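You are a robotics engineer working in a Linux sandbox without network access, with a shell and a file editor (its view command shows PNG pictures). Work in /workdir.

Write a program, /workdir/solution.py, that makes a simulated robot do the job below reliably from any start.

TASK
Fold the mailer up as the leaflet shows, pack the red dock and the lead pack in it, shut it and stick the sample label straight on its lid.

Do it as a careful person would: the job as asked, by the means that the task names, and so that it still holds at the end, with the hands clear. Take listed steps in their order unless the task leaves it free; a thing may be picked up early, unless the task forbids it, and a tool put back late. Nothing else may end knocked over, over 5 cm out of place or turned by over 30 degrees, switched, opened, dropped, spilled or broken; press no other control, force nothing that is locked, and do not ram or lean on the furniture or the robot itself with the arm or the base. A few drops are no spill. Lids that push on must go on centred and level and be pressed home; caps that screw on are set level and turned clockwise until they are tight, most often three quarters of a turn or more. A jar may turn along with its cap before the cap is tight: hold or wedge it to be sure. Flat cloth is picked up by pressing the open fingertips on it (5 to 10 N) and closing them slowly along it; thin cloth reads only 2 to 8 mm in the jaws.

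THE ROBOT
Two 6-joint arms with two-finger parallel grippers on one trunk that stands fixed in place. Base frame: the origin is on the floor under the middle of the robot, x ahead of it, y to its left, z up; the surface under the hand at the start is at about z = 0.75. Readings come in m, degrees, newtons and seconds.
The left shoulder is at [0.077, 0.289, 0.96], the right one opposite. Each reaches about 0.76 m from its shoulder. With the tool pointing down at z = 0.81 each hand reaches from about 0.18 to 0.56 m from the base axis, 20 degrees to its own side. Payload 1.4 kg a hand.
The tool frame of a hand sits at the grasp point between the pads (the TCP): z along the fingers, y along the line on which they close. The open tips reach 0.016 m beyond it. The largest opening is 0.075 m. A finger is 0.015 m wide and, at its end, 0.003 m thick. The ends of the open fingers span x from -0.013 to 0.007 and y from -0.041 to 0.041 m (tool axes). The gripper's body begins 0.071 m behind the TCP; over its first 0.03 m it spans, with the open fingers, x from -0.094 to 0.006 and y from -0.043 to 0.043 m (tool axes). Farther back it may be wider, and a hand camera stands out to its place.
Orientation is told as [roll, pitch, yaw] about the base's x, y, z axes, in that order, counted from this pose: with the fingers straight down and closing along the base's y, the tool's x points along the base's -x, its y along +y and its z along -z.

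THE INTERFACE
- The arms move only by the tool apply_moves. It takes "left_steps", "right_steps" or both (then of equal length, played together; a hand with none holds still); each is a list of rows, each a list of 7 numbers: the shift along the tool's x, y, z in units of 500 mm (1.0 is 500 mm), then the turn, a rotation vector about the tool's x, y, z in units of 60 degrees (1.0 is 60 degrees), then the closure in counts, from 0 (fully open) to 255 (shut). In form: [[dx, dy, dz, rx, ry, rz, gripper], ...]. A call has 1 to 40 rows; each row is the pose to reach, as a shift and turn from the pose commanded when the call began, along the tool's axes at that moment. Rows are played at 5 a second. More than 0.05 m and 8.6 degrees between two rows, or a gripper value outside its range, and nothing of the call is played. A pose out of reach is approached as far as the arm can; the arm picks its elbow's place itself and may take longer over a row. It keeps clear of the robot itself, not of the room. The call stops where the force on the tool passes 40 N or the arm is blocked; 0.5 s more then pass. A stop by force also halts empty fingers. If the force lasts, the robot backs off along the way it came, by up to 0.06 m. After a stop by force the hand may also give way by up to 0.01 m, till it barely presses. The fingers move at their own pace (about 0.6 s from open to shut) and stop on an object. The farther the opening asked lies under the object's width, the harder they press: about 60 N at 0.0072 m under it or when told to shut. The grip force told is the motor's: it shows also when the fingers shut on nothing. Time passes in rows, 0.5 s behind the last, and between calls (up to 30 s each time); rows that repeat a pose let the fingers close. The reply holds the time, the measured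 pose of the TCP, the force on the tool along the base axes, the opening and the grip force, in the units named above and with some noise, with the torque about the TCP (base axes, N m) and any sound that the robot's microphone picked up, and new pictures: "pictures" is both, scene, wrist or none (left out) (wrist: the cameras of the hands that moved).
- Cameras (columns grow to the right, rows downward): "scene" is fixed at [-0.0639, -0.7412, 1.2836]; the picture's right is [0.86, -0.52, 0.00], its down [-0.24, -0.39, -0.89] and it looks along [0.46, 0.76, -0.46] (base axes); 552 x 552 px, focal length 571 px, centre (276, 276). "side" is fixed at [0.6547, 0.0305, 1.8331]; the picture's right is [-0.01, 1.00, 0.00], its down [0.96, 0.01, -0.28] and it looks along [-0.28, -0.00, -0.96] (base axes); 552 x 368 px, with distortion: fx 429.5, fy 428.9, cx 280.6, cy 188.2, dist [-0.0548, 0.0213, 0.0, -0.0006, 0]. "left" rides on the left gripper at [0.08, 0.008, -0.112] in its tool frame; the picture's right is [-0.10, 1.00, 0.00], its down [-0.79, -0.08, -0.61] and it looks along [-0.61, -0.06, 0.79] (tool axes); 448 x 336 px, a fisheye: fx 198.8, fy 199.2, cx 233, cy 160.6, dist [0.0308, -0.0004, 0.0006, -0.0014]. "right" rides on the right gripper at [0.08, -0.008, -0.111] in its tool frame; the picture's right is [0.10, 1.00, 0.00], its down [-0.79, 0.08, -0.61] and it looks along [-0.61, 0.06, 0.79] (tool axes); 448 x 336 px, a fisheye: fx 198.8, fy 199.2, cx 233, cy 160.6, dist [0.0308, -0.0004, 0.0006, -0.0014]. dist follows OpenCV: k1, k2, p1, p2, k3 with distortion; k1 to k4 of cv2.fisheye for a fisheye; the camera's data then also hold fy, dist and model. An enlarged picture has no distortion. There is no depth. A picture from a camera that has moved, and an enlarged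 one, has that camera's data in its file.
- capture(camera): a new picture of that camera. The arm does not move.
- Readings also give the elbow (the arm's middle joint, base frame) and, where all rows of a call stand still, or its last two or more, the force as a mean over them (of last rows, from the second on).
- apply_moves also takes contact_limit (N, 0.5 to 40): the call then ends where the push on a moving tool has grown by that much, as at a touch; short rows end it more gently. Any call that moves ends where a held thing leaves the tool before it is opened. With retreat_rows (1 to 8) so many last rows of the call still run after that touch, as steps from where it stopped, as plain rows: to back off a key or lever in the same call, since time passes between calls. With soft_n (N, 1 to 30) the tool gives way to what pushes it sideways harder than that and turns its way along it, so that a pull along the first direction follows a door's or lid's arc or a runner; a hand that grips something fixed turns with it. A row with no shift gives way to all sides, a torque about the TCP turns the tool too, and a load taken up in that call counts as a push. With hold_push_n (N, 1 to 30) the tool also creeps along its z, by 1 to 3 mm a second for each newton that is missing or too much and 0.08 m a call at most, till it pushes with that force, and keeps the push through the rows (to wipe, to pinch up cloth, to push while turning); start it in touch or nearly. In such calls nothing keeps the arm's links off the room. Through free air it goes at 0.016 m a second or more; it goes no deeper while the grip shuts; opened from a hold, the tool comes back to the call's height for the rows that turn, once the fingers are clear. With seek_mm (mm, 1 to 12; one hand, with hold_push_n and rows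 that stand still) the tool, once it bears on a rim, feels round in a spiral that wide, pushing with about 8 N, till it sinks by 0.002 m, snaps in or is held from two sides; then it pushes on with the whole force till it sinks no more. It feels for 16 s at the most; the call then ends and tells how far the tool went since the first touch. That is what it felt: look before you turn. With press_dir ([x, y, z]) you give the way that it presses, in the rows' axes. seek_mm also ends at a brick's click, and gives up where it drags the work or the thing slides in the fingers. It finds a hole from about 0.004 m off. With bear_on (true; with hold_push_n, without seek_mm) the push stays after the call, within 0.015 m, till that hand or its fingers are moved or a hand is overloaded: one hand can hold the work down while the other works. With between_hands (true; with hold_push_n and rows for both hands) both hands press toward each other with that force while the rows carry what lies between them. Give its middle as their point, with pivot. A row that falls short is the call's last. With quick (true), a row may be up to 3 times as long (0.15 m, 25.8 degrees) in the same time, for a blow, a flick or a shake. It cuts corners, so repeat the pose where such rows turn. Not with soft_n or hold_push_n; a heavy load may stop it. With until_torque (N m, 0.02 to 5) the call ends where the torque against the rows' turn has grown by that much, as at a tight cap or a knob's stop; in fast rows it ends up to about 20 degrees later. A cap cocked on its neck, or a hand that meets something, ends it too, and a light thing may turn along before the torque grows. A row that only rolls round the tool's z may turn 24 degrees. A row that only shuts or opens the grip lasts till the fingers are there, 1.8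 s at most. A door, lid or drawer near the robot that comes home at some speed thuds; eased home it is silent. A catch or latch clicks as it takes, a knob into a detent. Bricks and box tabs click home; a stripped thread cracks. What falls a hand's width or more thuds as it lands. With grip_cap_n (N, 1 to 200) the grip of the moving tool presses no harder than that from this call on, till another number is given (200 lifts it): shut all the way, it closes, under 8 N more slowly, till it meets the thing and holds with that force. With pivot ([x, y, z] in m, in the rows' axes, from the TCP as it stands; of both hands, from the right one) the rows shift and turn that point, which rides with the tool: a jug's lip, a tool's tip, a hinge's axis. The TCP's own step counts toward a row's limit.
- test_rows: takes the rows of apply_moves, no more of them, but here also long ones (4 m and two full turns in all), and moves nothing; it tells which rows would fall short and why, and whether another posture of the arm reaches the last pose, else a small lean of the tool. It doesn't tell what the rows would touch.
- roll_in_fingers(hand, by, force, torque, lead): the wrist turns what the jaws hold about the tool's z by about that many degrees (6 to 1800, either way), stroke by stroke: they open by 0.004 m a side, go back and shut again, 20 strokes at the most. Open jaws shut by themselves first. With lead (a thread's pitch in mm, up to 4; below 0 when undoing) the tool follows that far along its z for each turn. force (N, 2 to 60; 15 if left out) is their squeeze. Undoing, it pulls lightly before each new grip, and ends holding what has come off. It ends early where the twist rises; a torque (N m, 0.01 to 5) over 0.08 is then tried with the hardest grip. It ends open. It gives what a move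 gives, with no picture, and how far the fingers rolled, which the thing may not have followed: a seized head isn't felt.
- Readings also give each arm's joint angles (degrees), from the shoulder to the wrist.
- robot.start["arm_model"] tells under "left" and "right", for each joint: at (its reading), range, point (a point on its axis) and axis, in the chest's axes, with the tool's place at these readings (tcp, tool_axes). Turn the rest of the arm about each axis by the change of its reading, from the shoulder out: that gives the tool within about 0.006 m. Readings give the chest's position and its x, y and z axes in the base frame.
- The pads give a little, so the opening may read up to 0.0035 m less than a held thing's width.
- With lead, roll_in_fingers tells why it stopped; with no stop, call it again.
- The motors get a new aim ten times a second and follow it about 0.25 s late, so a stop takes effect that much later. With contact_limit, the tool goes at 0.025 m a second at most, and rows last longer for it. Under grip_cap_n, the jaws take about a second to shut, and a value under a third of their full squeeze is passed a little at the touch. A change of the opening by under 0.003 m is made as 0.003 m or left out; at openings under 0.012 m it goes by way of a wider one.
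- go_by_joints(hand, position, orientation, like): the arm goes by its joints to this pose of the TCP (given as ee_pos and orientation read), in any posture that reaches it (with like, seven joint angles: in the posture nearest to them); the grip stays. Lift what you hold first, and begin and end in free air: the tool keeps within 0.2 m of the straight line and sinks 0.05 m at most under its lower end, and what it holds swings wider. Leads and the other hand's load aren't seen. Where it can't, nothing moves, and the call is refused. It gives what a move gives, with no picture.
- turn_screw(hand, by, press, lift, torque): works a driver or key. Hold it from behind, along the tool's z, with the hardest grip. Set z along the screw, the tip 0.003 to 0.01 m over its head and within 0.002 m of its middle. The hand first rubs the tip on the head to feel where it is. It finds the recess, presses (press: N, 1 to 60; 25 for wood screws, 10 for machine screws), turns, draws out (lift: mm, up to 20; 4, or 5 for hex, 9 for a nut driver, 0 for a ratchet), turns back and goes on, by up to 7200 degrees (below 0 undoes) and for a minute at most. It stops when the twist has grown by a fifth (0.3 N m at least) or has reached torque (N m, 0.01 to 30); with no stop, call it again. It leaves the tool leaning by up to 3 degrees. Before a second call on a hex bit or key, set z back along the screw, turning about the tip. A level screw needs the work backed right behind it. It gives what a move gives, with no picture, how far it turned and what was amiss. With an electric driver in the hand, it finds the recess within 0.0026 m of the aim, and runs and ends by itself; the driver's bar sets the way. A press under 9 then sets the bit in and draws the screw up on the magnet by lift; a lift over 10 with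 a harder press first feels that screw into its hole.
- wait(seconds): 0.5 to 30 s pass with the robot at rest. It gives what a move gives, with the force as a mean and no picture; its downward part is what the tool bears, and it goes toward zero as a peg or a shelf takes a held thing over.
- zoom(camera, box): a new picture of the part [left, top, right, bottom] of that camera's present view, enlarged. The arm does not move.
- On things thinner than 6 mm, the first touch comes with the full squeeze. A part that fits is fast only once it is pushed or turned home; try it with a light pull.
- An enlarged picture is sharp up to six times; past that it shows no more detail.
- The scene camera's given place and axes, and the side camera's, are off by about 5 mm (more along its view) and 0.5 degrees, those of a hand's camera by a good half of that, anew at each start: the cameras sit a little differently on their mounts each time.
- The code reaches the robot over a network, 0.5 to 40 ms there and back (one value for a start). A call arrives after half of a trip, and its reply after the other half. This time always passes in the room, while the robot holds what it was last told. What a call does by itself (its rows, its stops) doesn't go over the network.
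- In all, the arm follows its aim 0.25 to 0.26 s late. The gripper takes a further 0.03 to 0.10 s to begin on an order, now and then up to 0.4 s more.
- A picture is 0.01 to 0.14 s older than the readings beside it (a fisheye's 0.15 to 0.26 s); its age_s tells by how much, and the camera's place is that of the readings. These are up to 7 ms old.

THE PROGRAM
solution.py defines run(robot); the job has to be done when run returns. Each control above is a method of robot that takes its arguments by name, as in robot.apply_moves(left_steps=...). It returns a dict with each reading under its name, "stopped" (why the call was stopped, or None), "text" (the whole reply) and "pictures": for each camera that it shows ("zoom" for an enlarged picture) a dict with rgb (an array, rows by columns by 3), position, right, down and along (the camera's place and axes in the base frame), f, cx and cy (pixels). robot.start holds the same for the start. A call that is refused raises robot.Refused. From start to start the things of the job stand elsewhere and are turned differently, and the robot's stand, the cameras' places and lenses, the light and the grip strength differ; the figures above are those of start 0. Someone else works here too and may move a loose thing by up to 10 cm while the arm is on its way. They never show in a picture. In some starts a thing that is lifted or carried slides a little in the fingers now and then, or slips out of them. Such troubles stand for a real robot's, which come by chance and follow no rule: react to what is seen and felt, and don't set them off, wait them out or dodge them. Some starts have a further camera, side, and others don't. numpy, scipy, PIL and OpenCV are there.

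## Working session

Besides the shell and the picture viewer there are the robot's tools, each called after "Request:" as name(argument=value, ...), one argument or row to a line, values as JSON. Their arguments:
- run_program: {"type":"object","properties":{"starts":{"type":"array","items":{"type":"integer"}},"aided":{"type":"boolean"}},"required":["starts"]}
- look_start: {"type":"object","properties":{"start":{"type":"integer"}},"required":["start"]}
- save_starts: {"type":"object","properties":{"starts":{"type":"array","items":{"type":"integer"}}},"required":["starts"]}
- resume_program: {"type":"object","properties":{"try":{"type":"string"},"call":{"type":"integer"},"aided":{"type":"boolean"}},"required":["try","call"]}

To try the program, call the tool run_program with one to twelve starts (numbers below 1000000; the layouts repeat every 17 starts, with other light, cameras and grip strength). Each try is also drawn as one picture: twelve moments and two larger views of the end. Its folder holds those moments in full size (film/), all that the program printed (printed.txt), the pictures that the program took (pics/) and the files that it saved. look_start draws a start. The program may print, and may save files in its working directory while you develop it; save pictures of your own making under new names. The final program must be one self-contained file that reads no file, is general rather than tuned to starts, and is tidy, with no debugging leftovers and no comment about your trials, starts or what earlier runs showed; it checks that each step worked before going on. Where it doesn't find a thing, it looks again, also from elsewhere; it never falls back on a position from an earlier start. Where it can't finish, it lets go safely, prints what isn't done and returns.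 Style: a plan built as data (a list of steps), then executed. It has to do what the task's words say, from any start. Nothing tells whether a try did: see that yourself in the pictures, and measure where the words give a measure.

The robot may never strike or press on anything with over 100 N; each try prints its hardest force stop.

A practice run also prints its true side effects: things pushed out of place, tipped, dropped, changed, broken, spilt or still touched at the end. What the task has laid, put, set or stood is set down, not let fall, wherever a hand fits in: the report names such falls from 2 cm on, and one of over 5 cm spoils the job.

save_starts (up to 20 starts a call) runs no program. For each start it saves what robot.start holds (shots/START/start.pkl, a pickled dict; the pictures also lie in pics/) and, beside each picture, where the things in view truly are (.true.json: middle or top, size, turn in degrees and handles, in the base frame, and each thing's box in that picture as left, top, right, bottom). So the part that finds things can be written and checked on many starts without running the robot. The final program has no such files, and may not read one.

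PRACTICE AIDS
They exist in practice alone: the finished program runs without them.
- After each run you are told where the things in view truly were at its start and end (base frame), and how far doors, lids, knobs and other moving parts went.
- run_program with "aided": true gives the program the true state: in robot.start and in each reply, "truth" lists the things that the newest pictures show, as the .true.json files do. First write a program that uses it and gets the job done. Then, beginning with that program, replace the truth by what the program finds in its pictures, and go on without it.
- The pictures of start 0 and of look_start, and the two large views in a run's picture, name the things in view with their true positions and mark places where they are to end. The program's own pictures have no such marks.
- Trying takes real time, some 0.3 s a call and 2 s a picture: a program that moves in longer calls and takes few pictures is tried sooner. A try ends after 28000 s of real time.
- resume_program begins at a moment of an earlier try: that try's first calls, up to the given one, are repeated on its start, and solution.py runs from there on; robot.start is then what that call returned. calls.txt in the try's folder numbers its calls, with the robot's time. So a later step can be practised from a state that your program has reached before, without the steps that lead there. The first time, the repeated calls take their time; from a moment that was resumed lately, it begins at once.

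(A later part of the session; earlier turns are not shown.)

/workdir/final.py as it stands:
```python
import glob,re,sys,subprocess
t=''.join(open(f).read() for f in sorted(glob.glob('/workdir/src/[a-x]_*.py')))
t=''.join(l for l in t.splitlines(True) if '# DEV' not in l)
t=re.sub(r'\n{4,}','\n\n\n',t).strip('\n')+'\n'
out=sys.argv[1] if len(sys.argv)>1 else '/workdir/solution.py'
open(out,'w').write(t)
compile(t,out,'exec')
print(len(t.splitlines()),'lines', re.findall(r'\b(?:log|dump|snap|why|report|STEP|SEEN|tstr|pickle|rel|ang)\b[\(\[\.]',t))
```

```bash
cd /workdir && cat src/k_pack.py src/p_plan.py
```

```text
# ---------------------------------------------------------------- packing
# Where the fingertips take a thing, its width there, the force of the grip, and its seat in the mailer.
Load = namedtuple('Load', 'spot width force seat')
LOADS = {'pack': Load(mm(-10, 0, 10), 0.036, 14, mm(3, -24, 0)), 'dock': Load(mm(-11, 0, 25), 0.04, 25, mm(3, 26, 0))}
PACKING_LEAN = 26


def taking(arm, T, name, lean):
    load = LOADS[name]

    def at(height, slack, **more):
        return key(load.spot + height * EZ, rot(-EY, lean) @ DOWN, load.width + slack, half=NO_PUSH, **more)
    parts = ([at(0.075, 0.024)], [at(0.04, 0.024, step=0.012), at(0, 0.024)], [], [at(0.02, -0.01), at(0.085, -0.01, step=0.014)])
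    return Stroke(arm, T, parts, ([6 * EX], ()), (name, 'tray', 'bench'), reach=0.045)


def take(rig, name):
    """The hand looks at the thing from right above it, and takes it across its short side, leaning as it must in the mailer if it can."""
    room, load, T = rig.room, LOADS[name], located(rig, name)
    room.things.pop(name, None)
    for lean in (PACKING_LEAN, 12, -2, -16):
        if (stroke := best_of([taking(arm, T @ flat_pose(0, 0, turn, 0), name, lean) for arm in rig.arms.values() for turn in (0, 180)], room)).tight < 0.8:
            break
    else:
        forget(room, name)
        raise NoRoom('no hand gets at the ' + name)
    arm = stroke.arm
    log('   plan', arm.hand, lean, round(stroke.tight, 2), stroke.x.round(1))  # DEV
    rig.clear_way(rig.other(arm), stroke.bodies())
    stroke.come(rig)
    stroke.frame = found_again(room, close_up(rig, arm, apply(T, load.spot * EZ)), name, stroke.frame)
    stroke.meet(rig)
    rig.settle(arm, 0.0025, 1)
    rig.grip(arm, load.width - 0.01, load.force)
    arm.load, arm.load_line = (name, lean), apply(inv(arm.goal) @ stroke.frame, [mm(x, 0, 0) + load.spot * EZ for x in (-20, 0, 20)])
    forget(room, name)
    stroke.leave(rig)
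    check_load(rig, arm)


def check_load(rig, arm):
    rig.flush()
    name = arm.load[0]
    log('   load', round(arm.width * 1e3, 1), rig.reply[arm.hand + '_gripper_force'])  # DEV
    if arm.width < arm.opening + 0.002:
        arm.load = None
        rig.grip(arm, OPEN)
        raise Trouble('the %s is not in the hand' % name)


def carrier(rig, name):
    return next((arm for arm in rig.arms.values() if arm.load and arm.load[0] == name), None)


def putting(arm, T, name, lean):
    """The thing comes in from the side, is set down and let go."""
    load = LOADS[name]

    def at(height, slack=-0.01, aside=0, **more):
        return key(load.spot + [0, aside, height], rot(-EY, lean) @ DOWN, load.width + slack, half=NO_PUSH, **more)
    parts = ([at(0.088, aside=0.12 * arm.s * (lean == PACKING_LEAN)), at(0.085, step=0.02)], [at(0.012, step=0.012)], [at(-0.004, step=0.004)],
             [at(-0.002, 0.009), at(-0.002, 0.009), at(0.085, 0.009, step=0.014)])
    return Stroke(arm, T, parts, ([1 * EX], ()), ('bench',), sure=0.5)


def packing(arm, room, name):
    return putting(arm, room.M @ shift(LOADS[name].seat), name, PACKING_LEAN)


def putting_aside(arm, room):
    """Puts the load on a free place of the bench that the hand reaches at ease, turned away from its shoulder."""
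    yaw, reach = (v.ravel() for v in np.meshgrid(np.arange(-60, 61, 5), np.arange(0.3, 0.46, 0.03)))
    T = flat_pose(*CHAIN[arm.hand][0][0, :2], yaw) @ shift(reach[:, None] * EX)
    slabs = np.array([BODY['trunk'], *room.things.values(), block(room.M @ shift(0.05 * EX), 0.24, 0.2, 0, 0.1)])
    free = np.minimum(room.free_bench(T[:, :3, 3]), slab_distances(slabs, T[:, :3, 3]).min(0))
    bare = copy.copy(room)
    bare.M = None
    tight = np.max([stroke.tightness(np.zeros((len(T), 1)), bare, moves=T).max(0)
                    for stroke in (putting(arm, np.eye(4), *arm.load), taking(arm, np.eye(4), arm.load[0], PACKING_LEAN))], 0)
    return putting(arm, T[(np.minimum(free, 0.075) - abs(yaw) / 6000 - 0.03 * tight ** 4).argmax()], *arm.load)


def set_down(rig, stroke, into_mailer=False):
    arm, name = stroke.arm, stroke.arm.load[0]
    log('   plan', arm.hand, round(stroke.tight, 2), stroke.x.round(1))  # DEV
    rig.clear_way(rig.other(arm), stroke.bodies())
    stroke.come(rig)
    check_load(rig, arm)
    if into_mailer:
        stroke.sight(rig)
    stroke.meet(rig)
    if not stroke.work(rig):
        raise Trouble('the %s does not go down' % name)
    arm.load = None
    stroke.leave(rig)
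    note_thing(rig.room, name, stroke.frame)
    rig.grip(arm, OPEN)


def pack(rig, name):
    """A thing that had to be taken with another lean is first set down where it can be taken anew."""
    if not carrier(rig, name):
        take(rig, name)
    room, arm = rig.room, carrier(rig, name)
    if arm.load[1] != PACKING_LEAN:
        return set_down(rig, putting_aside(arm, room).choose(room))
    stroke = packing(arm, room, name).choose(room)
    if stroke.tight < 0.9 or not make_room(rig, [stroke], stroke.tight):
        set_down(rig, stroke, True)


def look_inside(rig):
    """Notes what lies in its place in the mailer, clear of the wings and the tuck."""
    look(rig)
    room, clues = rig.room, look_down(rig, rig.room.M, 0.02)
    for name in LOADS:
        if not carrier(rig, name) and (T := find_thing(clues, name)) is not None and gap(T, room.M)[0] < 0.15:
            log('   inside', name, ((inv(room.M) @ T)[:2, 3] * 1e3).round(1), yaw_of(inv(room.M) @ T).round(1))  # DEV
            note_thing(room, name, T)
            room.packed.discard(name)
            if (abs(apply(inv(room.M) @ T, SHAPES[name]) - mm(11, 0, 0))[:, :2] < mm(50, 63)).all():
                room.packed.add(name)
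                forget(room, name)


def look_at_lid(rig):
    """The open box's rim can pass for a shut lid, but not while the dock is to be seen."""
    room = rig.room
    look(rig)
    if room.folds['lid'] > 80 and find_thing(look_down(rig, room.M, 0.02), 'dock') is not None:
        room.folds['lid'], room.worked = 0.0, dict(SHUT_LID)
        look(rig)


# ---------------------------------------------------------------- the plan
# A step is tried till what its check has seen shows it done. Within a stage, a step that has come undone is done again.
Step = namedtuple('Step', 'stage name act arguments done tries check', defaults=[look])


def within_reach(room):
    return from_shoulders(room.M) < 0.65 + 0.015 * room.tried['push the blank within reach']


def bent(*names, by):
    return lambda room: max(room.folds[name] for name in names) > by


def ears_begun(room, end):
    return max(room.folds[end + ' ear ' + side] for side in SIDE) > 25


def front_stands(room):
    return room.folds['front'] > (68 if room.folds['back'] > 20 else 78) or ears_begun(room, 'front')


def back_stands(room):
    return room.folds['back'] > 66 or ears_begun(room, 'back')


def folded_in(end, side):
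    """An ear that stands out over its flap holds it down, unless the walls can still give way."""
    def done(room):
        least = 83 if room.clicked and room.tried['fold in the %s %s ear' % (side, end)] < 5 else 76
        return room.folds['%s ear %s' % (end, side)] > (least if room.folds['outer ' + side] < 20 else 60)
    return done


def kinked(side):
    return lambda room: room.folds['top ' + side] + room.folds['inner ' + side] > 14


def upright(end):
    """Less is asked of a wall after each time that it was straightened."""
    return lambda room: room.folds[end] > 85 - 8 * room.righted[end] ** 2 or room.clicked


def locked(side):
    return lambda room: side in room.clicked


def placed(purpose):
    return lambda room: purpose.__name__ in room.placed or room.carried >= 3


def packed(name):
    return lambda room: name in room.packed


PLAN = [
    Step('setup', 'find the blank', calibrate, (), lambda room: room.M is not None, 5, survey),
    Step('setup', 'push the blank within reach', shove_blank, (), within_reach, 2, survey),
    Step('walls', 'raise the front wall', raise_front, (), bent('front', by=35), 14),
    Step('walls', 'set the front wall upright', overfold_front, (), front_stands, 6),
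    Step('walls', 'lift a wing', lift_wing, (), bent('wing left', 'wing right', 'back', by=31), 14),
    Step('walls', 'raise the back wall', raise_back, (), back_stands, 7),
    *[Step('walls', 'fold in the %s %s ear' % (side, end), fold_ear, (end, side), folded_in(end, side), 9) for end in ('back', 'front') for side in SIDE],
    *[step for side in ('right', 'left') for step in (
        Step('walls', 'kink the %s flap' % side, kink_side, (side,), kinked(side), 10),
        *[Step('walls', 'straighten the %s wall' % end, right_wall, (end,), upright(end), 20) for end in ('front', 'back')],
        Step('walls', 'roll in the %s wall' % side, roll_side, (side,), locked(side), 7))],
    Step('flaps', 'bend the tuck', bend_tuck, (), bent('tuck', by=50), 4),
    *[step for side in SIDE for step in (
        Step('flaps', 'bend the %s wing' % side, bend_wing, (side,), bent('wing ' + side, by=30), 4),
        Step('flaps', 'crease the %s wing' % side, crease_wing, (side,), bent('wing ' + side, by=84), 4))],
    Step('placing', 'place the mailer for packing', place_mailer, (to_pack,), placed(to_pack), 3),
    *[Step('packing', 'pack the ' + name, pack, (name,), packed(name), 6, look_inside) for name in LOADS],
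    *[Step('packing', 'crease the %s wing anew' % side, crease_wing, (side,), bent('wing ' + side, by=84), 3) for side in SIDE],
    Step('placing anew', 'place the mailer for the label', place_mailer, (to_finish,), placed(to_finish), 3),
    Step('lid', 'stand the lid up', stand_lid, (), bent('lid', by=-8), 3),
    Step('lid', 'shut the lid', shut_lid, (), bent('lid', by=84), 3, look_at_lid),
    Step('label', 'stick the label on', stick_label, (), lambda room: room.label is not None, 4, look_at_label),
    Step('label', 'press the label down', press_label, (), lambda room: room.pressed and room.folds['lid'] > 86, 3, look_at_label),
]


def let_go(rig):
    """Draws both hands back from whatever they work on."""
    for arm in rig.arms.values():
        if arm.at_work:
            with contextlib.suppress(Trouble):
                draw_back(rig, arm)


def attempt(rig, step):
    """One try at a step, and its check. Moving the mailer to make room for it does not count as a try."""
    room, carried = rig.room, rig.room.carried
    if room.tried[step.name] >= step.tries:
        raise Trouble('no try to %s worked' % step.name)
    STEP[0] = step.name; log('##', step.name)  # DEV
    try:
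        step.act(rig, *step.arguments)
    except Trouble as trouble:
        print('While trying to %s: %s.' % (step.name, trouble))
        log('TROUBLE', trouble)  # DEV
        let_go(rig)
    room.tried[step.name] += room.carried <= carried
    step.check(rig)
    if room.carried > carried and len(room.clicked) < 2:
        survey(rig)


def execute(rig, plan):
    """Works through the plan stage by stage, and tells what is left undone."""
    for stage in dict.fromkeys(step.stage for step in plan):
        rig.room.carried = 0
        while step := next((step for step in plan if step.stage == stage and not step.done(rig.room)), None):
            try:
                attempt(rig, step)
            except Trouble as trouble:
                log('GIVEN UP', trouble)  # DEV
                return print('Stopped: %s. Not done: %s.' % (trouble, ', '.join(later.name for later in plan[plan.index(step):])))


def clear_hands(rig):
    """Puts down what a hand still holds, and takes both hands away."""
    let_go(rig)
    for arm in rig.arms.values():
        with contextlib.suppress(Trouble):
            if carrier(rig, 'label') is arm:
                return_label(rig, arm)
            elif arm.load:
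                set_down(rig, putting_aside(arm, rig.room).choose(rig.room))
    for arm in rig.arms.values():
        with contextlib.suppress(Trouble):
            rig.travel(arm, home_pose(arm))
            rig.flush()


def run(robot):
    rig = Rig(robot)
    try:
        execute(rig, PLAN)
    finally:
        clear_hands(rig)
```

```bash
cd /workdir && cat src/g_zsurvey.py; sed -n 1,107p src/b_kin.py
```

```text
# ---------------------------------------------------------------- the other things
# Each has a frame on the bench, with x along its long side.
def tier(length, width, z):
    return np.array([[x * length / 2, y * width / 2, z] for x in (-1, 1) for y in (-1, 1)]) / 1000


def reds(view):
    return [view.smooth[..., 0] > level * view.smooth[..., 1:].max(-1) + 5 for level in (1.25, 1.55, 1.9)]


def whites(view):
    low, high = view.smooth.min(-1), view.smooth.max(-1)
    return [(low > level) & (low > 0.72 * high) for level in (70, 100, 130, 160, 195)]


def sheets(view):
    """What is white, with and without narrow strips, such as the feeder's shiny bar."""
    masks, width = whites(view), 2 * round(0.0045 * view.f[0] / max(view.T[2, 3] - TABLE_Z - 0.06, 0.08)) + 1
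    for mask in map(np.uint8, masks[:]):
        cv2.drawContours(mask, cv2.findContours(mask, cv2.RETR_EXTERNAL, cv2.CHAIN_APPROX_NONE)[0], -1, 1, cv2.FILLED)
        disc = cv2.getStructuringElement(cv2.MORPH_ELLIPSE, (width, width))
        masks.append(mask & cv2.dilate(cv2.morphologyEx(mask, cv2.MORPH_OPEN, disc), np.ones((3, 3)), iterations=width // 12) > 0)
    return masks


def tint(view, T, xs, ys, z):
    return view.colours(view.project(apply(T, [mm(x, y, z) for x in xs for y in ys]))).mean(0) + 1


def too_brown(view, T):
    """Card in warm light comes near the dock's hue, but not near its depth."""
    red, green, _ = tint(view, T, (-15, 0, 15), (-8, 8), 35)
    return 1.0 if red < 1.7 * green else -0.001


def lacks_stripe(view, T):
    """The pack's top is white but for a deep blue end."""
    _, green, blue = tint(view, T, (-32, -18), (-9, 0, 9), 23) / tint(view, T, (-8, 20), (-12, 12), 23)
    return 0.005 * max(1.55 - blue / green, 0)


def off_feeder(view, T):
    """The label lies on a dark feeder, and the end with the bar code stands out, toward the worker."""
    bars, gap_in_text, feeder = (tint(view, T, xs, range(-16, 17, 2), 75).sum() for xs in ((-23, -20, -17), (17, 20, 23), (52, 60, 68)))
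    return 0.001 * (bars > gap_in_text) + (feeder > 0.5 * gap_in_text or T[:2, 0] @ T[:2, 3] < 0)


# The corners of each thing, and the looks that it may have: an outline in some colours, and what speaks against it.
SHAPES = {'tray': np.r_[tier(196, 106, 0), tier(196, 106, 12)], 'pack': np.r_[tier(70, 36, 3), tier(70, 36, 23)],
          'dock': np.r_[tier(60, 40, 9), tier(55, 30, 43)[:2], tier(55, 29, 52)[2:]], 'label': tier(80, 60, 75)}
LOOKS = {'dock': [(SHAPES['dock'], reds, too_brown)], 'label': [(SHAPES['label'], sheets, off_feeder)],
         'pack': [(tier(49, 36, 23) + mm(10.5, 0, 0), whites, lacks_stripe), (tier(70, 36, 22), whites, lambda *_: 0.0018)]}
TRAY_MASK = np.pad(np.ones((39, 21)), ((10, 10), (19, 19)))
IN_REACH = [(x, y) for y in (-0.42, -0.25, -0.08, 0.08, 0.25, 0.42) for x in (0.32, 0.48)]
BESIDE = [(0.16, -0.52), (0.16, 0.52)]


def outlines(clue, masks):
    found = []
    for mask in masks(clue.view):
        mask = cv2.morphologyEx(np.uint8(mask & (clue.maps[..., 2] > 0)), cv2.MORPH_CLOSE, np.ones((3, 3)))
        found += cv2.findContours(cv2.morphologyEx(mask, cv2.MORPH_OPEN, np.ones((3, 3))), cv2.RETR_EXTERNAL, cv2.CHAIN_APPROX_NONE)[0]
    return [outline[:, 0] for outline in found if len(outline) > 40]


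def fit_outline(view, outline, corners):
    """The place of a convex thing that would show that outline, and the misfit (m)."""
    eye, rays = view.T[:3, 3], view.rays(outline[::len(outline) // 80 + 1]) @ view.T[:3, :3].T
    middle = view.on_plane(outline.mean(0), TABLE_Z + corners[:, 2].mean())
    if not (-0.1 < middle[0] < 0.85 and abs(middle[1]) < 0.8) or rays[:, 2].max() > -0.15:
        return None, 1.0
    across, distance = pointing(middle - eye, view.T[:3, 0]), norm(middle - eye)

    def flat(rays):
        rays = rays @ across
        return distance * rays[:, :2] / rays[:, 2:]

    def placed(x):
        return flat_pose(*x) @ shift(-corners.mean(0) * [1, 1, 0])

    def hull(x):
        return ConvexHull(flat(apply(placed(x), corners) - eye))

    def misfit(x):
        sides = hull(x).equations
        return (seen @ sides[:, :2].T + sides[:, 2]).max(1) + 0.5 * distance / view.f[0]
    seen = flat(rays)
    if not 0.6 < cv2.contourArea(np.float32(1000 * seen)) / 1e6 / hull([*middle[:2], 45]).volume < 1.6:
        return None, 1.0
    firsts = sorted(([*middle[:2], yaw] for yaw in range(-180, 180, 24)), key=lambda x: np.minimum(abs(misfit(x)), 0.008).mean())
    fit = min((least_squares(misfit, x, x_scale=[1, 1, 1500], loss='cauchy', f_scale=0.001, max_nfev=12) for x in firsts[:3]), key=lambda fit: fit.cost)
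    return placed(fit.x), np.minimum(abs(fit.fun), 0.005).mean()


def find_thing(clues, name):
    """Where the pictures show a thing best, or None."""
    found = [(0.0038, None)]
    for c in clues:
        for corners, masks, doubt in LOOKS[name]:
            for outline in outlines(c, masks):
                T, misfit = fit_outline(c.view, outline, corners)
                if T is not None:
                    found += [(misfit + norm(T[:3, 3] - c.view.T[:3, 3]) / c.view.f[0] + doubt(c.view, place), place)
                              for place in (T, T @ turn_about(corners.mean(0), EZ, 180))]
    log('   find', name, round(min(f[0] for f in found) * 1e3, 1))  # DEV
    return min(found, key=lambda f: f[0])[1]


def note_thing(room, name, T):
    """The arms keep off the room beside the robot that lies farther out than the feeder: it is not looked at."""
    room.places[name] = T
    length, width, height = SHAPES[name].max(0)
    room.things[name] = block(T, 2 * length + 0.004, 2 * width + 0.004, -0.05, height + 0.003)
    if name == 'label':
        room.places['feeder'], room.things['feeder'] = T, block(T @ shift(mm(43, 0, 0)), 0.118, 0.12, -0.05, 0.075)
        room.keep_off['unseen'] = block(shift([T[0, 3] - 0.65, max(T[1, 3] + 0.12, 0.375) + 0.5, 0]), 1, 1, 0, 2)


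def depth_within(mask):
    return BENCH_CELL * (cv2.distanceTransform(np.uint8(mask), cv2.DIST_L2, 3) - cv2.distanceTransform(1 - np.uint8(mask), cv2.DIST_L2, 3))


def note_leaflet(room, grid, hidden, light):
    """The leaflet is what hides most of the bench behind something light. It leans away from the mailer."""
    labels = cv2.connectedComponents(hidden)[1]
    areas = np.bincount(labels[light & (labels > 0)], minlength=1) * BENCH_CELL ** 2
    if areas.max() > 0.005:
        outline = cv2.convexHull(np.float32(grid[labels == areas.argmax(), :2]))
        corners = (cv2.approxPolyDP(outline, slack, True)[:, 0] for slack in np.arange(0.002, 0.1, 0.002))
        planes = slab(next(few for few in corners if len(few) <= 8), 0, TABLE_Z + 0.26)
        planes += np.outer(0.58 * planes[:, :2] @ max(planes[:8], key=room.M[:, 3].dot)[:2], [0, 0, 1, -TABLE_Z])
        room.keep_off['leaflet'] = planes / norm(planes[:, :3])[:, None]


def map_bench(room, clues):
    """How far each spot of the bench lies from its edge and from all that stands on it, the same with the air before it, and where it is best to work."""
    grid = BENCH_CORNER + BENCH_CELL * np.stack(np.meshgrid(np.arange(120), np.arange(200), [0], indexing='ij'), -1)[:, :, 0]
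    _, bench, clear, *_ = np.stack([c.at(c.view.project(grid)) for c in clues], 1)
    under = slab_distances(PANEL_SLABS @ inv(all_poses(room.M, room.folds)), grid).min(0) < 0.012
    free = cv2.morphologyEx(np.uint8((bench * clear).any(0) | under), cv2.MORPH_OPEN, np.ones((3, 3)))
    labels = cv2.connectedComponents(free)[1]
    free, within = labels == np.median(labels[under]), np.zeros_like(free)
    cv2.fillConvexPoly(within, cv2.convexHull(np.argwhere(free.T)), 1)
    room.bench = depth_within(cv2.morphologyEx(within & (free | ~clear.any(0)), cv2.MORPH_CLOSE, np.ones((5, 5))))
    before = np.max([room.free_bench(share * grid) for share in np.linspace(0.3, 1, 15)], 0) < 0.012
    room.open = depth_within((room.bench > 0) | before)
    room.middle = min(grid[depth_within(within) > 0.08, :2], key=lambda spot: norm(spot - [0.375, 0]))
    light = (clear * [c.view.colours(c.view.project(grid)).min(-1) for c in clues]).max(0)
    note_leaflet(room, grid, within & (room.bench < -0.01), light > 1.5 * np.median(light[free]))


def overview(rig, swing=0):
    """Pictures of the whole bench from both raised hands and from the fixed cameras."""
    for arm in rig.arms.values():
        with contextlib.suppress(Trouble):
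            rig.travel(arm, home_pose(arm) @ pose(rot(EZ, swing * arm.s), np.zeros(3)), None if arm.load else OPEN)
            rig.calm(arm)
    views = [rig.hand_view(arm) for arm in rig.arms.values()]
    for camera, known in rig.fixed.items():
        views.append(View(rig.call('capture', camera=camera)['pictures'][camera]))
        views[-1].T = known.T
    return [clues_of(rig, view) for view in views]


def survey(rig):
    if rig.room.M is None:
        return
    room, clues = rig.room, overview(rig, 25) + overview(rig, -15)
    tray, score = find_flat([c.view for c in clues], TRAY_MASK, 0.008, is_green, lambda rgb: is_card(rgb) | is_bench(rgb))
    if score > 0.35:
        note_thing(room, 'tray', tray)
    for name in LOOKS:
        if name not in room.packed and (T := find_thing(clues, name)) is not None:
            note_thing(room, name, T)
    if room.bench is None:
        map_bench(room, clues)


def close_up(rig, arm, point, radius=0.07):
    """A hand's picture, whole and enlarged round a point."""
    rig.calm(arm)
    whole = rig.hand_view(arm)
    clues = [clues_of(rig, view) for view in (whole, rig.hand_view(arm, box_round(whole, point, radius)))]
    dump(rig, 'close', clues, truth=rig.reply.get('truth'))  # DEV
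    return clues


def look_down(rig, T, height, radius=0.065):
    """Close pictures from above of what stands at T and is so high."""
    arm = nearest_arm(rig, T)
    arm = rig.other(arm) if arm.load else arm
    if not rig.other(arm).load and (above := rig.free_pose(arm, T @ pose(DOWN, mm(20, 0, 190)))) is not None:
        with contextlib.suppress(Trouble):
            rig.clear_way(rig.other(arm), arm.bodies(above, OPEN, NO_PUSH))
            rig.travel(arm, above)
    return close_up(rig, arm, apply(T, height * EZ), radius)


def located(rig, name):
    """Where a thing is. If that is not known, the hands look round anew, then closely at the tray and all over the bench."""
    room = rig.room
    if name not in room.places:
        survey(rig)
    spots = [room.places['tray'][:2, 3]] if name in LOADS and 'tray' in room.places else []
    for spot in (flat_pose(x, y, 0) for x, y in spots + IN_REACH[::1 if name in LOADS else -1] + BESIDE):
        if name not in room.places and room.free_bench(spot[None, :3, 3])[0] > -0.1:
            if (T := find_thing(look_down(rig, spot, 0.02, 0.11), name)) is not None:
                note_thing(room, name, T)
    if name not in room.places:
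        raise Trouble('the %s is not to be seen' % name)
    return room.places[name]


def forget(room, name):
    room.places.pop(name, None)
    room.things.pop(name, None)


def found_again(room, clues, name, expected):
    """A thing's exact place in close pictures, if that is about where it was expected."""
    if (T := find_thing(clues, name)) is None:
        forget(room, name)
        raise Trouble('the %s is gone' % name)
    T = T @ flat_pose(0, 0, 180 * (T[:3, 0] @ expected[:3, 0] < 0), 0)
    log('   close', ((inv(expected) @ T)[:2, 3] * 1e3).round(1), yaw_of(inv(expected) @ T).round(1))  # DEV
    note_thing(room, name, T)
    if max(np.divide(gap(T, expected), (0.02, 20))) > 1:
        raise Trouble('the %s is not where it was' % name)
    return T


def nearest_arm(rig, T):
    return min(rig.arms.values(), key=lambda arm: norm(T[:3, 3] - CHAIN[arm.hand][0][0]))
# ---------------------------------------------------------------- arm model
# A hand's pose has the tool's axes and its origin between the fingertips.
SIDE = {'left': 1, 'right': -1}
JOINT_RANGE = np.radians([[-148, 173], [-88, 118], [22, 175], [-88, 88], [2, 178], [-118, 118]])
FRICTION = np.radians([0.35, 1.1, 0.65, 0.68, 0.8, 0.65])     # how far a joint trails its command
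BACKLASH = np.radians([0.19, 0.05, 0.06, 0.1, 0.12, 0.14])
STIFFNESS = np.array([80.0, 80, 80, 10, 10, 10])              # N m per radian
SAG = np.radians([0, 0.1, 0.22, 0.2, 0.5, 0])                 # per N m of gravity load
TIP = shift(mm(1, 0, 16))                                     # from the TCP
OPEN, SHUT = 0.075, 0.0


def arm_chain(s):
    points = np.array([[.06, .3 * s, .9191], [.08, .3 * s, .96], [.08, .3 * s, 1.224],
                       [.02, .3 * s, 1.469], [.02, .3 * s, 1.543], [.02, .3 * s, 1.543]])
    axes = np.array([-s * EZ, EY, EY, EY, -s * EX, EY])
    return points, axes, pose([[1, 0, 0], [0, 0, -s], [0, s, 0]], [.064, .1337 * s, 1.543]) @ TIP


CHAIN = {hand: arm_chain(s) for hand, s in SIDE.items()}


def link_moves(hand, q):
    """How each link has moved from its place in the stretched arm."""
    points, axes, _ = CHAIN[hand]
    T = turn_about(points, axes, np.degrees(q))
    for j in range(1, 6):
        T[..., j, :, :] = T[..., j - 1, :, :] @ T[..., j, :, :]
    return T


def fk(hand, q):
    return link_moves(hand, q)[..., 5, :, :] @ CHAIN[hand][2]


def ik(hand, T):
    """Joint angles for poses of the hand; out of reach, the elbow passes its range."""
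    s, x, z = SIDE[hand], T[..., :3, 0], T[..., :3, 2]
    wrist = T[..., :3, 3] - 0.045 * x - 0.1823 * z - [0.06, 0.3 * s, 0.96]
    heading = np.arctan2(wrist[..., 1], wrist[..., 0])
    ahead = np.stack([np.cos(heading), np.sin(heading), 0 * heading], -1)
    pitch = np.arctan2((z * ahead).sum(-1), z[..., 2]) % (2 * np.pi)
    x0 = ahead * np.cos(pitch)[..., None] - EZ * np.sin(pitch)[..., None]
    r, h = norm(wrist[..., :2]) - 0.02 - 0.074 * np.sin(pitch), wrist[..., 2] - 0.074 * np.cos(pitch)
    upper, fore = 0.264, np.hypot(0.06, 0.245)
    c = (r * r + h * h - upper ** 2 - fore ** 2) / (2 * upper * fore)
    bend = np.arccos(np.clip(c, -1, 1)) - np.maximum(c - 1, 0)
    q2, q3 = np.arctan2(r, h) - np.arctan2(fore * np.sin(bend), upper + fore * np.cos(bend)), bend + np.arctan2(0.06, 0.245)
    return np.stack([-s * heading, q2, q3, pitch - q2 - q3, np.arccos(np.clip(-s * np.cross(ahead, z)[..., 2], -1, 1)),
                     np.arctan2(-s * (x * np.cross(z, x0)).sum(-1), (x * x0).sum(-1))], -1)


def joint_margin(q):
    """Degrees left to the nearest joint stop."""
    return np.degrees(np.minimum(q - JOINT_RANGE[:, 0], JOINT_RANGE[:, 1] - q).min(-1))


def joint_lines(hand, q):
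    T, (points, axes, tool) = link_moves(hand, q), CHAIN[hand]
    return turned(T[..., :3, :3], points) + T[..., :3, 3], turned(T[..., :3, :3], axes), T[..., 5, :, :] @ tool


def gravity_load(hand, q):
    P, A, T = joint_lines(hand, q)
    masses = [(P[..., 1:3, :].mean(-2), 1.2, 2), (P[..., 2:4, :].mean(-2), 1.0, 3),
              (P[..., 4, :] + 0.04 * SIDE[hand] * A[..., 4, :], 0.4, 4), (apply(T, mm(-45, 0, -126)), 0.9, 6)]
    return sum(9.81 * mass * np.cross(centre[..., None, :] - P, A)[..., 2] * (np.arange(6) < n) for centre, mass, n in masses)


def wrench(push):
    """A force, with no torque unless it comes with one."""
    return np.concatenate([push, np.zeros(np.shape(push))], -1)[..., :6]


def give(hand, q, push):
    """How far each joint's command must lead for the fingertips to push with that force (and torque)."""
    P, A, T = joint_lines(hand, q)
    return turned(np.concatenate([np.cross(A, T[..., None, :3, 3] - P), A], -1), wrench(push)) / STIFFNESS


def beads(a, b, radius, n):
    """A row of balls from a to b: x, y, z and radius, given in mm."""
    return np.linspace([*a, np.ravel(radius)[0]], [*b, np.ravel(radius)[-1]], n) / 1000


# The arm as balls: one finger and the hand in the hand's axes, the links as in the stretched left arm.
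FINGER = np.concatenate([beads((3, 1.3, -3), (2, 3, -28), (2.5, 4.5), 4), beads((-3, 1.3, -3), (-13, 3, -28), (2.5, 4.5), 4),
                         beads((-1, 5, -42), (-5, 10, -66), (7, 12), 3), beads((-23, 5, -42), (-62, 10, -68), (7, 12), 4),
                         beads((-82, 11, -83), (-8, 11, -83), 14, 4)])
HAND = np.concatenate([beads((-45, 0, -150), (-45, 0, -125), 34, 2), beads((84, 0, -135), (84, 0, -135), 21, 1),
                       beads((5, 0, -150), (52, 0, -141), 11, 3), beads((-85, 0, -115), (-85, 0, -115), 24, 1)]
                      + [beads((-76, y, -102), (-12, y, -102), 19, 3) for y in (-29, 0, 29)])
LINKS = {4: beads((20, 305, 1543), (20, 270, 1543), 38, 2), 3: beads((-20, 300, 1500), (-45, 300, 1543), 40, 2),
         2: beads((20, 300, 1469), (20, 300, 1224), 42, 7), 1: beads((80, 300, 1224), (80, 300, 1030), 48, 4)}
RADII = np.concatenate([FINGER, FINGER, HAND, *LINKS.values()])[:, 3]
FROM_TIP = np.r_[-FINGER[:, 2], -FINGER[:, 2], -HAND[:, 2], np.full(sum(map(len, LINKS.values())), 0.2)]


def arm_balls(hand, q, opening):
    """Centres of the arm's balls."""
    T = link_moves(hand, q)
    finger = FINGER[:, :3] + np.asarray(opening, float)[..., None, None] * EY / 2
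    tool = T[..., 5, :, :] @ CHAIN[hand][2]
    return np.concatenate([apply(tool, finger), apply(tool, finger * [1, -1, 1]), apply(tool, HAND[:, :3])]
                          + [apply(T[..., j, :, :], balls[:, :3] * [1, SIDE[hand], 1]) for j, balls in LINKS.items()], -2)
```

```bash
cd /workdir && python3 final.py && python3 unused.py solution.py; cp -r src old/src_116
```

```text
2775 lines ['log(']
unused global run 2770
attrs never read []
undefined set()
longest 170
```

Request:
run_program(
  starts=[170,171],
)

```text
start 170: the program ran to its end; ended at 749 s after 419 calls; force stops 0; side effects: none; picture: runs/116_start170/film.png
truly, at the start (base frame, m): mailer middle [0.377, 0.041, 0.751], turned -106.0 degrees; red dock middle [0.244, -0.265, 0.778], turned -106.0 degrees; mailer inside top [0.381, 0.04, 0.752], turned -106.0 degrees; lead pack middle [0.332, -0.296, 0.764], turned -112.0 degrees; sample label middle [0.466, 0.32, 0.825], turned -70.0 degrees; mailer left front ear middle [0.326, 0.161, 0.751], turned to -0.0 degrees (shut 90.0, open 0.0); mailer front wall middle [0.297, 0.064, 0.751], turned to 0.0 degrees (shut 90.0, open 0.0); mailer left outer wall middle [0.407, 0.15, 0.751], turned to -0.0 degrees (shut 90.0, open 0.0); mailer right inner wall middle [0.327, -0.133, 0.751], turned to -0.0 degrees (shut 90.0, open 0.0); mailer left wall top middle [0.417, 0.183, 0.751], turned to -0.0 degrees (shut 90.0, open 0.0); mailer right wall top middle [0.336, -0.1, 0.751], turned to -0.0 degrees (shut 90.0, open 0.0); mailer left inner wall middle [0.426, 0.215, 0.751], turned to -0.0 degrees (shut 90.0, open 0.0); mailer right outer wall middle [0.346, -0.067, 0.751], turned to -0.0 degrees (shut 90.0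, open 0.0); mailer right front ear middle [0.271, -0.033, 0.751], turned to -0.0 degrees (shut 90.0, open 0.0); sample tray middle [0.286, -0.28, 0.756], turned -109.0 degrees; mailer left back ear middle [0.482, 0.116, 0.751], turned to 0.0 degrees (shut 90.0, open 0.0)
truly, at the end (base frame, m): mailer middle [0.381, -0.012, 0.751], turned -82.0 degrees; red dock middle [0.244, -0.265, 0.778], turned -106.0 degrees; mailer inside top [0.385, -0.011, 0.752], turned -82.0 degrees; lead pack middle [0.332, -0.296, 0.764], turned -112.0 degrees; sample label middle [0.466, 0.32, 0.825], turned -70.0 degrees; sample tray middle [0.286, -0.28, 0.756], turned -109.0 degrees; mailer left inner wall middle [0.357, 0.167, 0.751], turned to 0.1 degrees (shut 90.0, open 0.0); mailer right front ear middle [0.334, -0.12, 0.779], turned to -1.1 degrees (shut 90.0, open 0.0); mailer right inner wall middle [0.405, -0.191, 0.751], turned to 0.0 degrees (shut 90.0, open 0.0); mailer left wall top middle [0.362, 0.134, 0.751], turned to 0.0 degrees (shut 90.0, open 0.0); mailer right wall top middle [0.4, -0.158, 0.751], turned to 0.0 degrees (shut 90.0, open 0.0); mailer left front ear middle [0.307, 0.08, 0.78], turned to -0.9 degrees (shut 90.0, open 0.0); label feeder middle [0.506, 0.335, 0.787], turned -70.0 degrees; mailer right outer wall middle [0.396, -0.124, 0.751], turned to 0.2 degrees (shut 90.0, open 0.0); mailer left outer wall middle [0.366, 0.1, 0.751], turned to 0.0 degrees (shut 90.0, open 0.0); mailer left back ear middle [0.448, 0.099, 0.751], turned to 0.2 degrees (shut 90.0, open 0.0)
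truly, parts that move: mailer left front ear turns from 90 (shut) to 0 (open) degrees: -0 at the start, -14.5 to -0 on the way, -0.9 at the end; mailer front wall turns from 90 (shut) to 0 (open) degrees: 0 at the start, 0 to 145.3 on the way, 70.9 at the end; mailer left outer wall turns from 90 (shut) to 0 (open) degrees: -0 at the start, -0 to 0.4 on the way, 0 at the end; mailer right inner wall turns from 90 (shut) to 0 (open) degrees: -0 at the start, -0 to -0 on the way, 0 at the end; mailer left wall top turns from 90 (shut) to 0 (open) degrees: -0 at the start, -0 to -0 on the way, 0 at the end; mailer right wall top turns from 90 (shut) to 0 (open) degrees: -0 at the start, -0 to -0 on the way, 0 at the end; mailer left inner wall turns from 90 (shut) to 0 (open) degrees: -0 at the start, -0 to 0.1 on the way, 0.1 at the end; mailer right outer wall turns from 90 (shut) to 0 (open) degrees: -0 at the start, -0 to 0.6 on the way, 0.2 at the end
While trying to raise the back wall: the left hand lost its way.
While trying to fold in the left back ear: there is no room for the left hand.
While trying to raise the back wall: the left hand lost its way.
While trying to fold in the left back ear: there is no room for the left hand.
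While trying to fold in the left back ear: there is no room for the left hand.
While trying to fold in the left back ear: there is no room for the left hand.
While trying to fold in the left back ear: there is no room for the left hand.
While trying to fold in the left back ear: there is no room for both hands.
While trying to fold in the left back ear: there is no room for both hands.
While trying to fold in the left back ear: there is no room for both hands.
While trying to fold in the left back ear: there is no room for both hands.
While trying to raise the back wall: the left hand lost its way.
While trying to fold in the left back ear: there is no room for the left hand.
While trying to set the front wall upright: the mailer is not as it was.
While trying to set the front wall upright: the mailer is not as it was.
While trying to set the front wall upright: the mailer is not as it was.
Stopped: no try to set the front wall upright worked. Not done: set the front wall upright, lift a wing, raise the back wall, fold in the left back ear, fold in the right back ear, fold in the left front ear, fold in the right front ear, kink the right flap, straighten the front wall, straighten the back wall, roll in the right wall, kink the left flap, straighten the front wall, straighten the back wall, roll in the left wall, bend the tuck, bend the left wing, crease the left wing, bend the right wing, crease the right wing, place the mailer for packing, pack the pack, pack the dock, crease the left wing anew, crease the right wing anew, place the mailer for the label, stand the lid up, shut the lid, stick the label on, press the label down.

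start 171: the program ran to its end; ended at 1111 s after 627 calls; force stops 0; side effects: none; picture: runs/116_start171/film.png
truly, at the start (base frame, m): mailer middle [0.475, 0.033, 0.751], turned -146.0 degrees; red dock middle [0.434, -0.323, 0.778], turned 87.0 degrees; mailer inside top [0.477, 0.03, 0.752], turned -146.0 degrees; lead pack middle [0.342, -0.313, 0.764], turned 81.0 degrees; sample label middle [0.56, 0.38, 0.825], turned -138.0 degrees; mailer right front ear middle [0.346, 0.045, 0.751], turned to -0.0 degrees (shut 90.0, open 0.0); mailer front wall middle [0.429, 0.102, 0.751], turned to 0.0 degrees (shut 90.0, open 0.0); mailer right outer wall middle [0.381, -0.03, 0.751], turned to -0.0 degrees (shut 90.0, open 0.0); mailer right wall top middle [0.352, -0.049, 0.751], turned to -0.0 degrees (shut 90.0, open 0.0); mailer right inner wall middle [0.324, -0.067, 0.751], turned to -0.0 degrees (shut 90.0, open 0.0); mailer left front ear middle [0.513, 0.157, 0.751], turned to -0.0 degrees (shut 90.0, open 0.0); mailer right back ear middle [0.436, -0.09, 0.751], turned to 0.0 degrees (shut 90.0, open 0.0); mailer back wall middle [0.521, -0.036, 0.751], turned to -0.0 degrees (shut 90.0, open 0.0); mailer left outer wall middle [0.568, 0.096, 0.751], turned to -0.0 degrees (shut 90.0, open 0.0); sample tray middle [0.39, -0.318, 0.756], turned 84.0 degrees; mailer left wall top middle [0.597, 0.115, 0.751], turned to -0.0 degrees (shut 90.0, open 0.0)
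truly, at the end (base frame, m): mailer middle [0.435, -0.021, 0.751], turned -122.0 degrees; red dock middle [0.45, -0.001, 0.776], turned 61.0 degrees; mailer inside top [0.438, -0.023, 0.752], turned -122.0 degrees; sample label middle [0.42, -0.042, 0.814], turned -123.0 degrees; sample tray middle [0.39, -0.318, 0.756], turned 84.0 degrees; mailer right wall top middle [0.393, -0.088, 0.815], turned to 92.3 degrees (shut 90.0, open 0.0); mailer right outer wall middle [0.392, -0.09, 0.783], turned to 89.6 degrees (shut 90.0, open 0.0); mailer right back ear middle [0.417, -0.103, 0.781], turned to 89.5 degrees (shut 90.0, open 0.0); mailer right inner wall middle [0.395, -0.086, 0.784], turned to 87.0 degrees (shut 90.0, open 0.0); mailer right lid wing middle [0.398, -0.081, 0.789], turned to 95.6 degrees (shut 90.0, open 0.0); mailer right front ear middle [0.369, -0.073, 0.782], turned to 89.5 degrees (shut 90.0, open 0.0); mailer lid middle [0.435, -0.021, 0.813], turned to 91.5 degrees (shut 90.0, open 0.0); mailer back wall middle [0.478, -0.048, 0.783], turned to 90.9 degrees (shut 90.0, open 0.0); mailer left front ear middle [0.452, 0.061, 0.782], turned to 89.5 degrees (shut 90.0, open 0.0); mailer tuck flap middle [0.393, 0.005, 0.782], turned to 88.1 degrees (shut 90.0, open 0.0); mailer front wall middle [0.391, 0.006, 0.783], turned to 89.4 degrees (shut 90.0, open 0.0)
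truly, parts that move: mailer right front ear turns from 90 (shut) to 0 (open) degrees: -0 at the start, -17.4 to 152.8 on the way, 89.5 at the end; mailer front wall turns from 90 (shut) to 0 (open) degrees: 0 at the start, 0 to 145.7 on the way, 89.4 at the end; mailer right outer wall turns from 90 (shut) to 0 (open) degrees: -0 at the start, -0 to 90.4 on the way, 89.6 at the end; mailer right wall top turns from 90 (shut) to 0 (open) degrees: -0 at the start, -0 to 92.7 on the way, 92.3 at the end; mailer right inner wall turns from 90 (shut) to 0 (open) degrees: -0 at the start, -0 to 131.9 on the way, 87 at the end; mailer left front ear turns from 90 (shut) to 0 (open) degrees: -0 at the start, -17.4 to 146.2 on the way, 89.5 at the end; mailer right back ear turns from 90 (shut) to 0 (open) degrees: 0 at the start, -27.7 to 149 on the way, 89.5 at the end; mailer back wall turns from 90 (shut) to 0 (open) degrees: -0 at the start, -0 to 150.3 on the way, 90.9 at the end
While trying to kink the left flap: the left hand lost its way.
```

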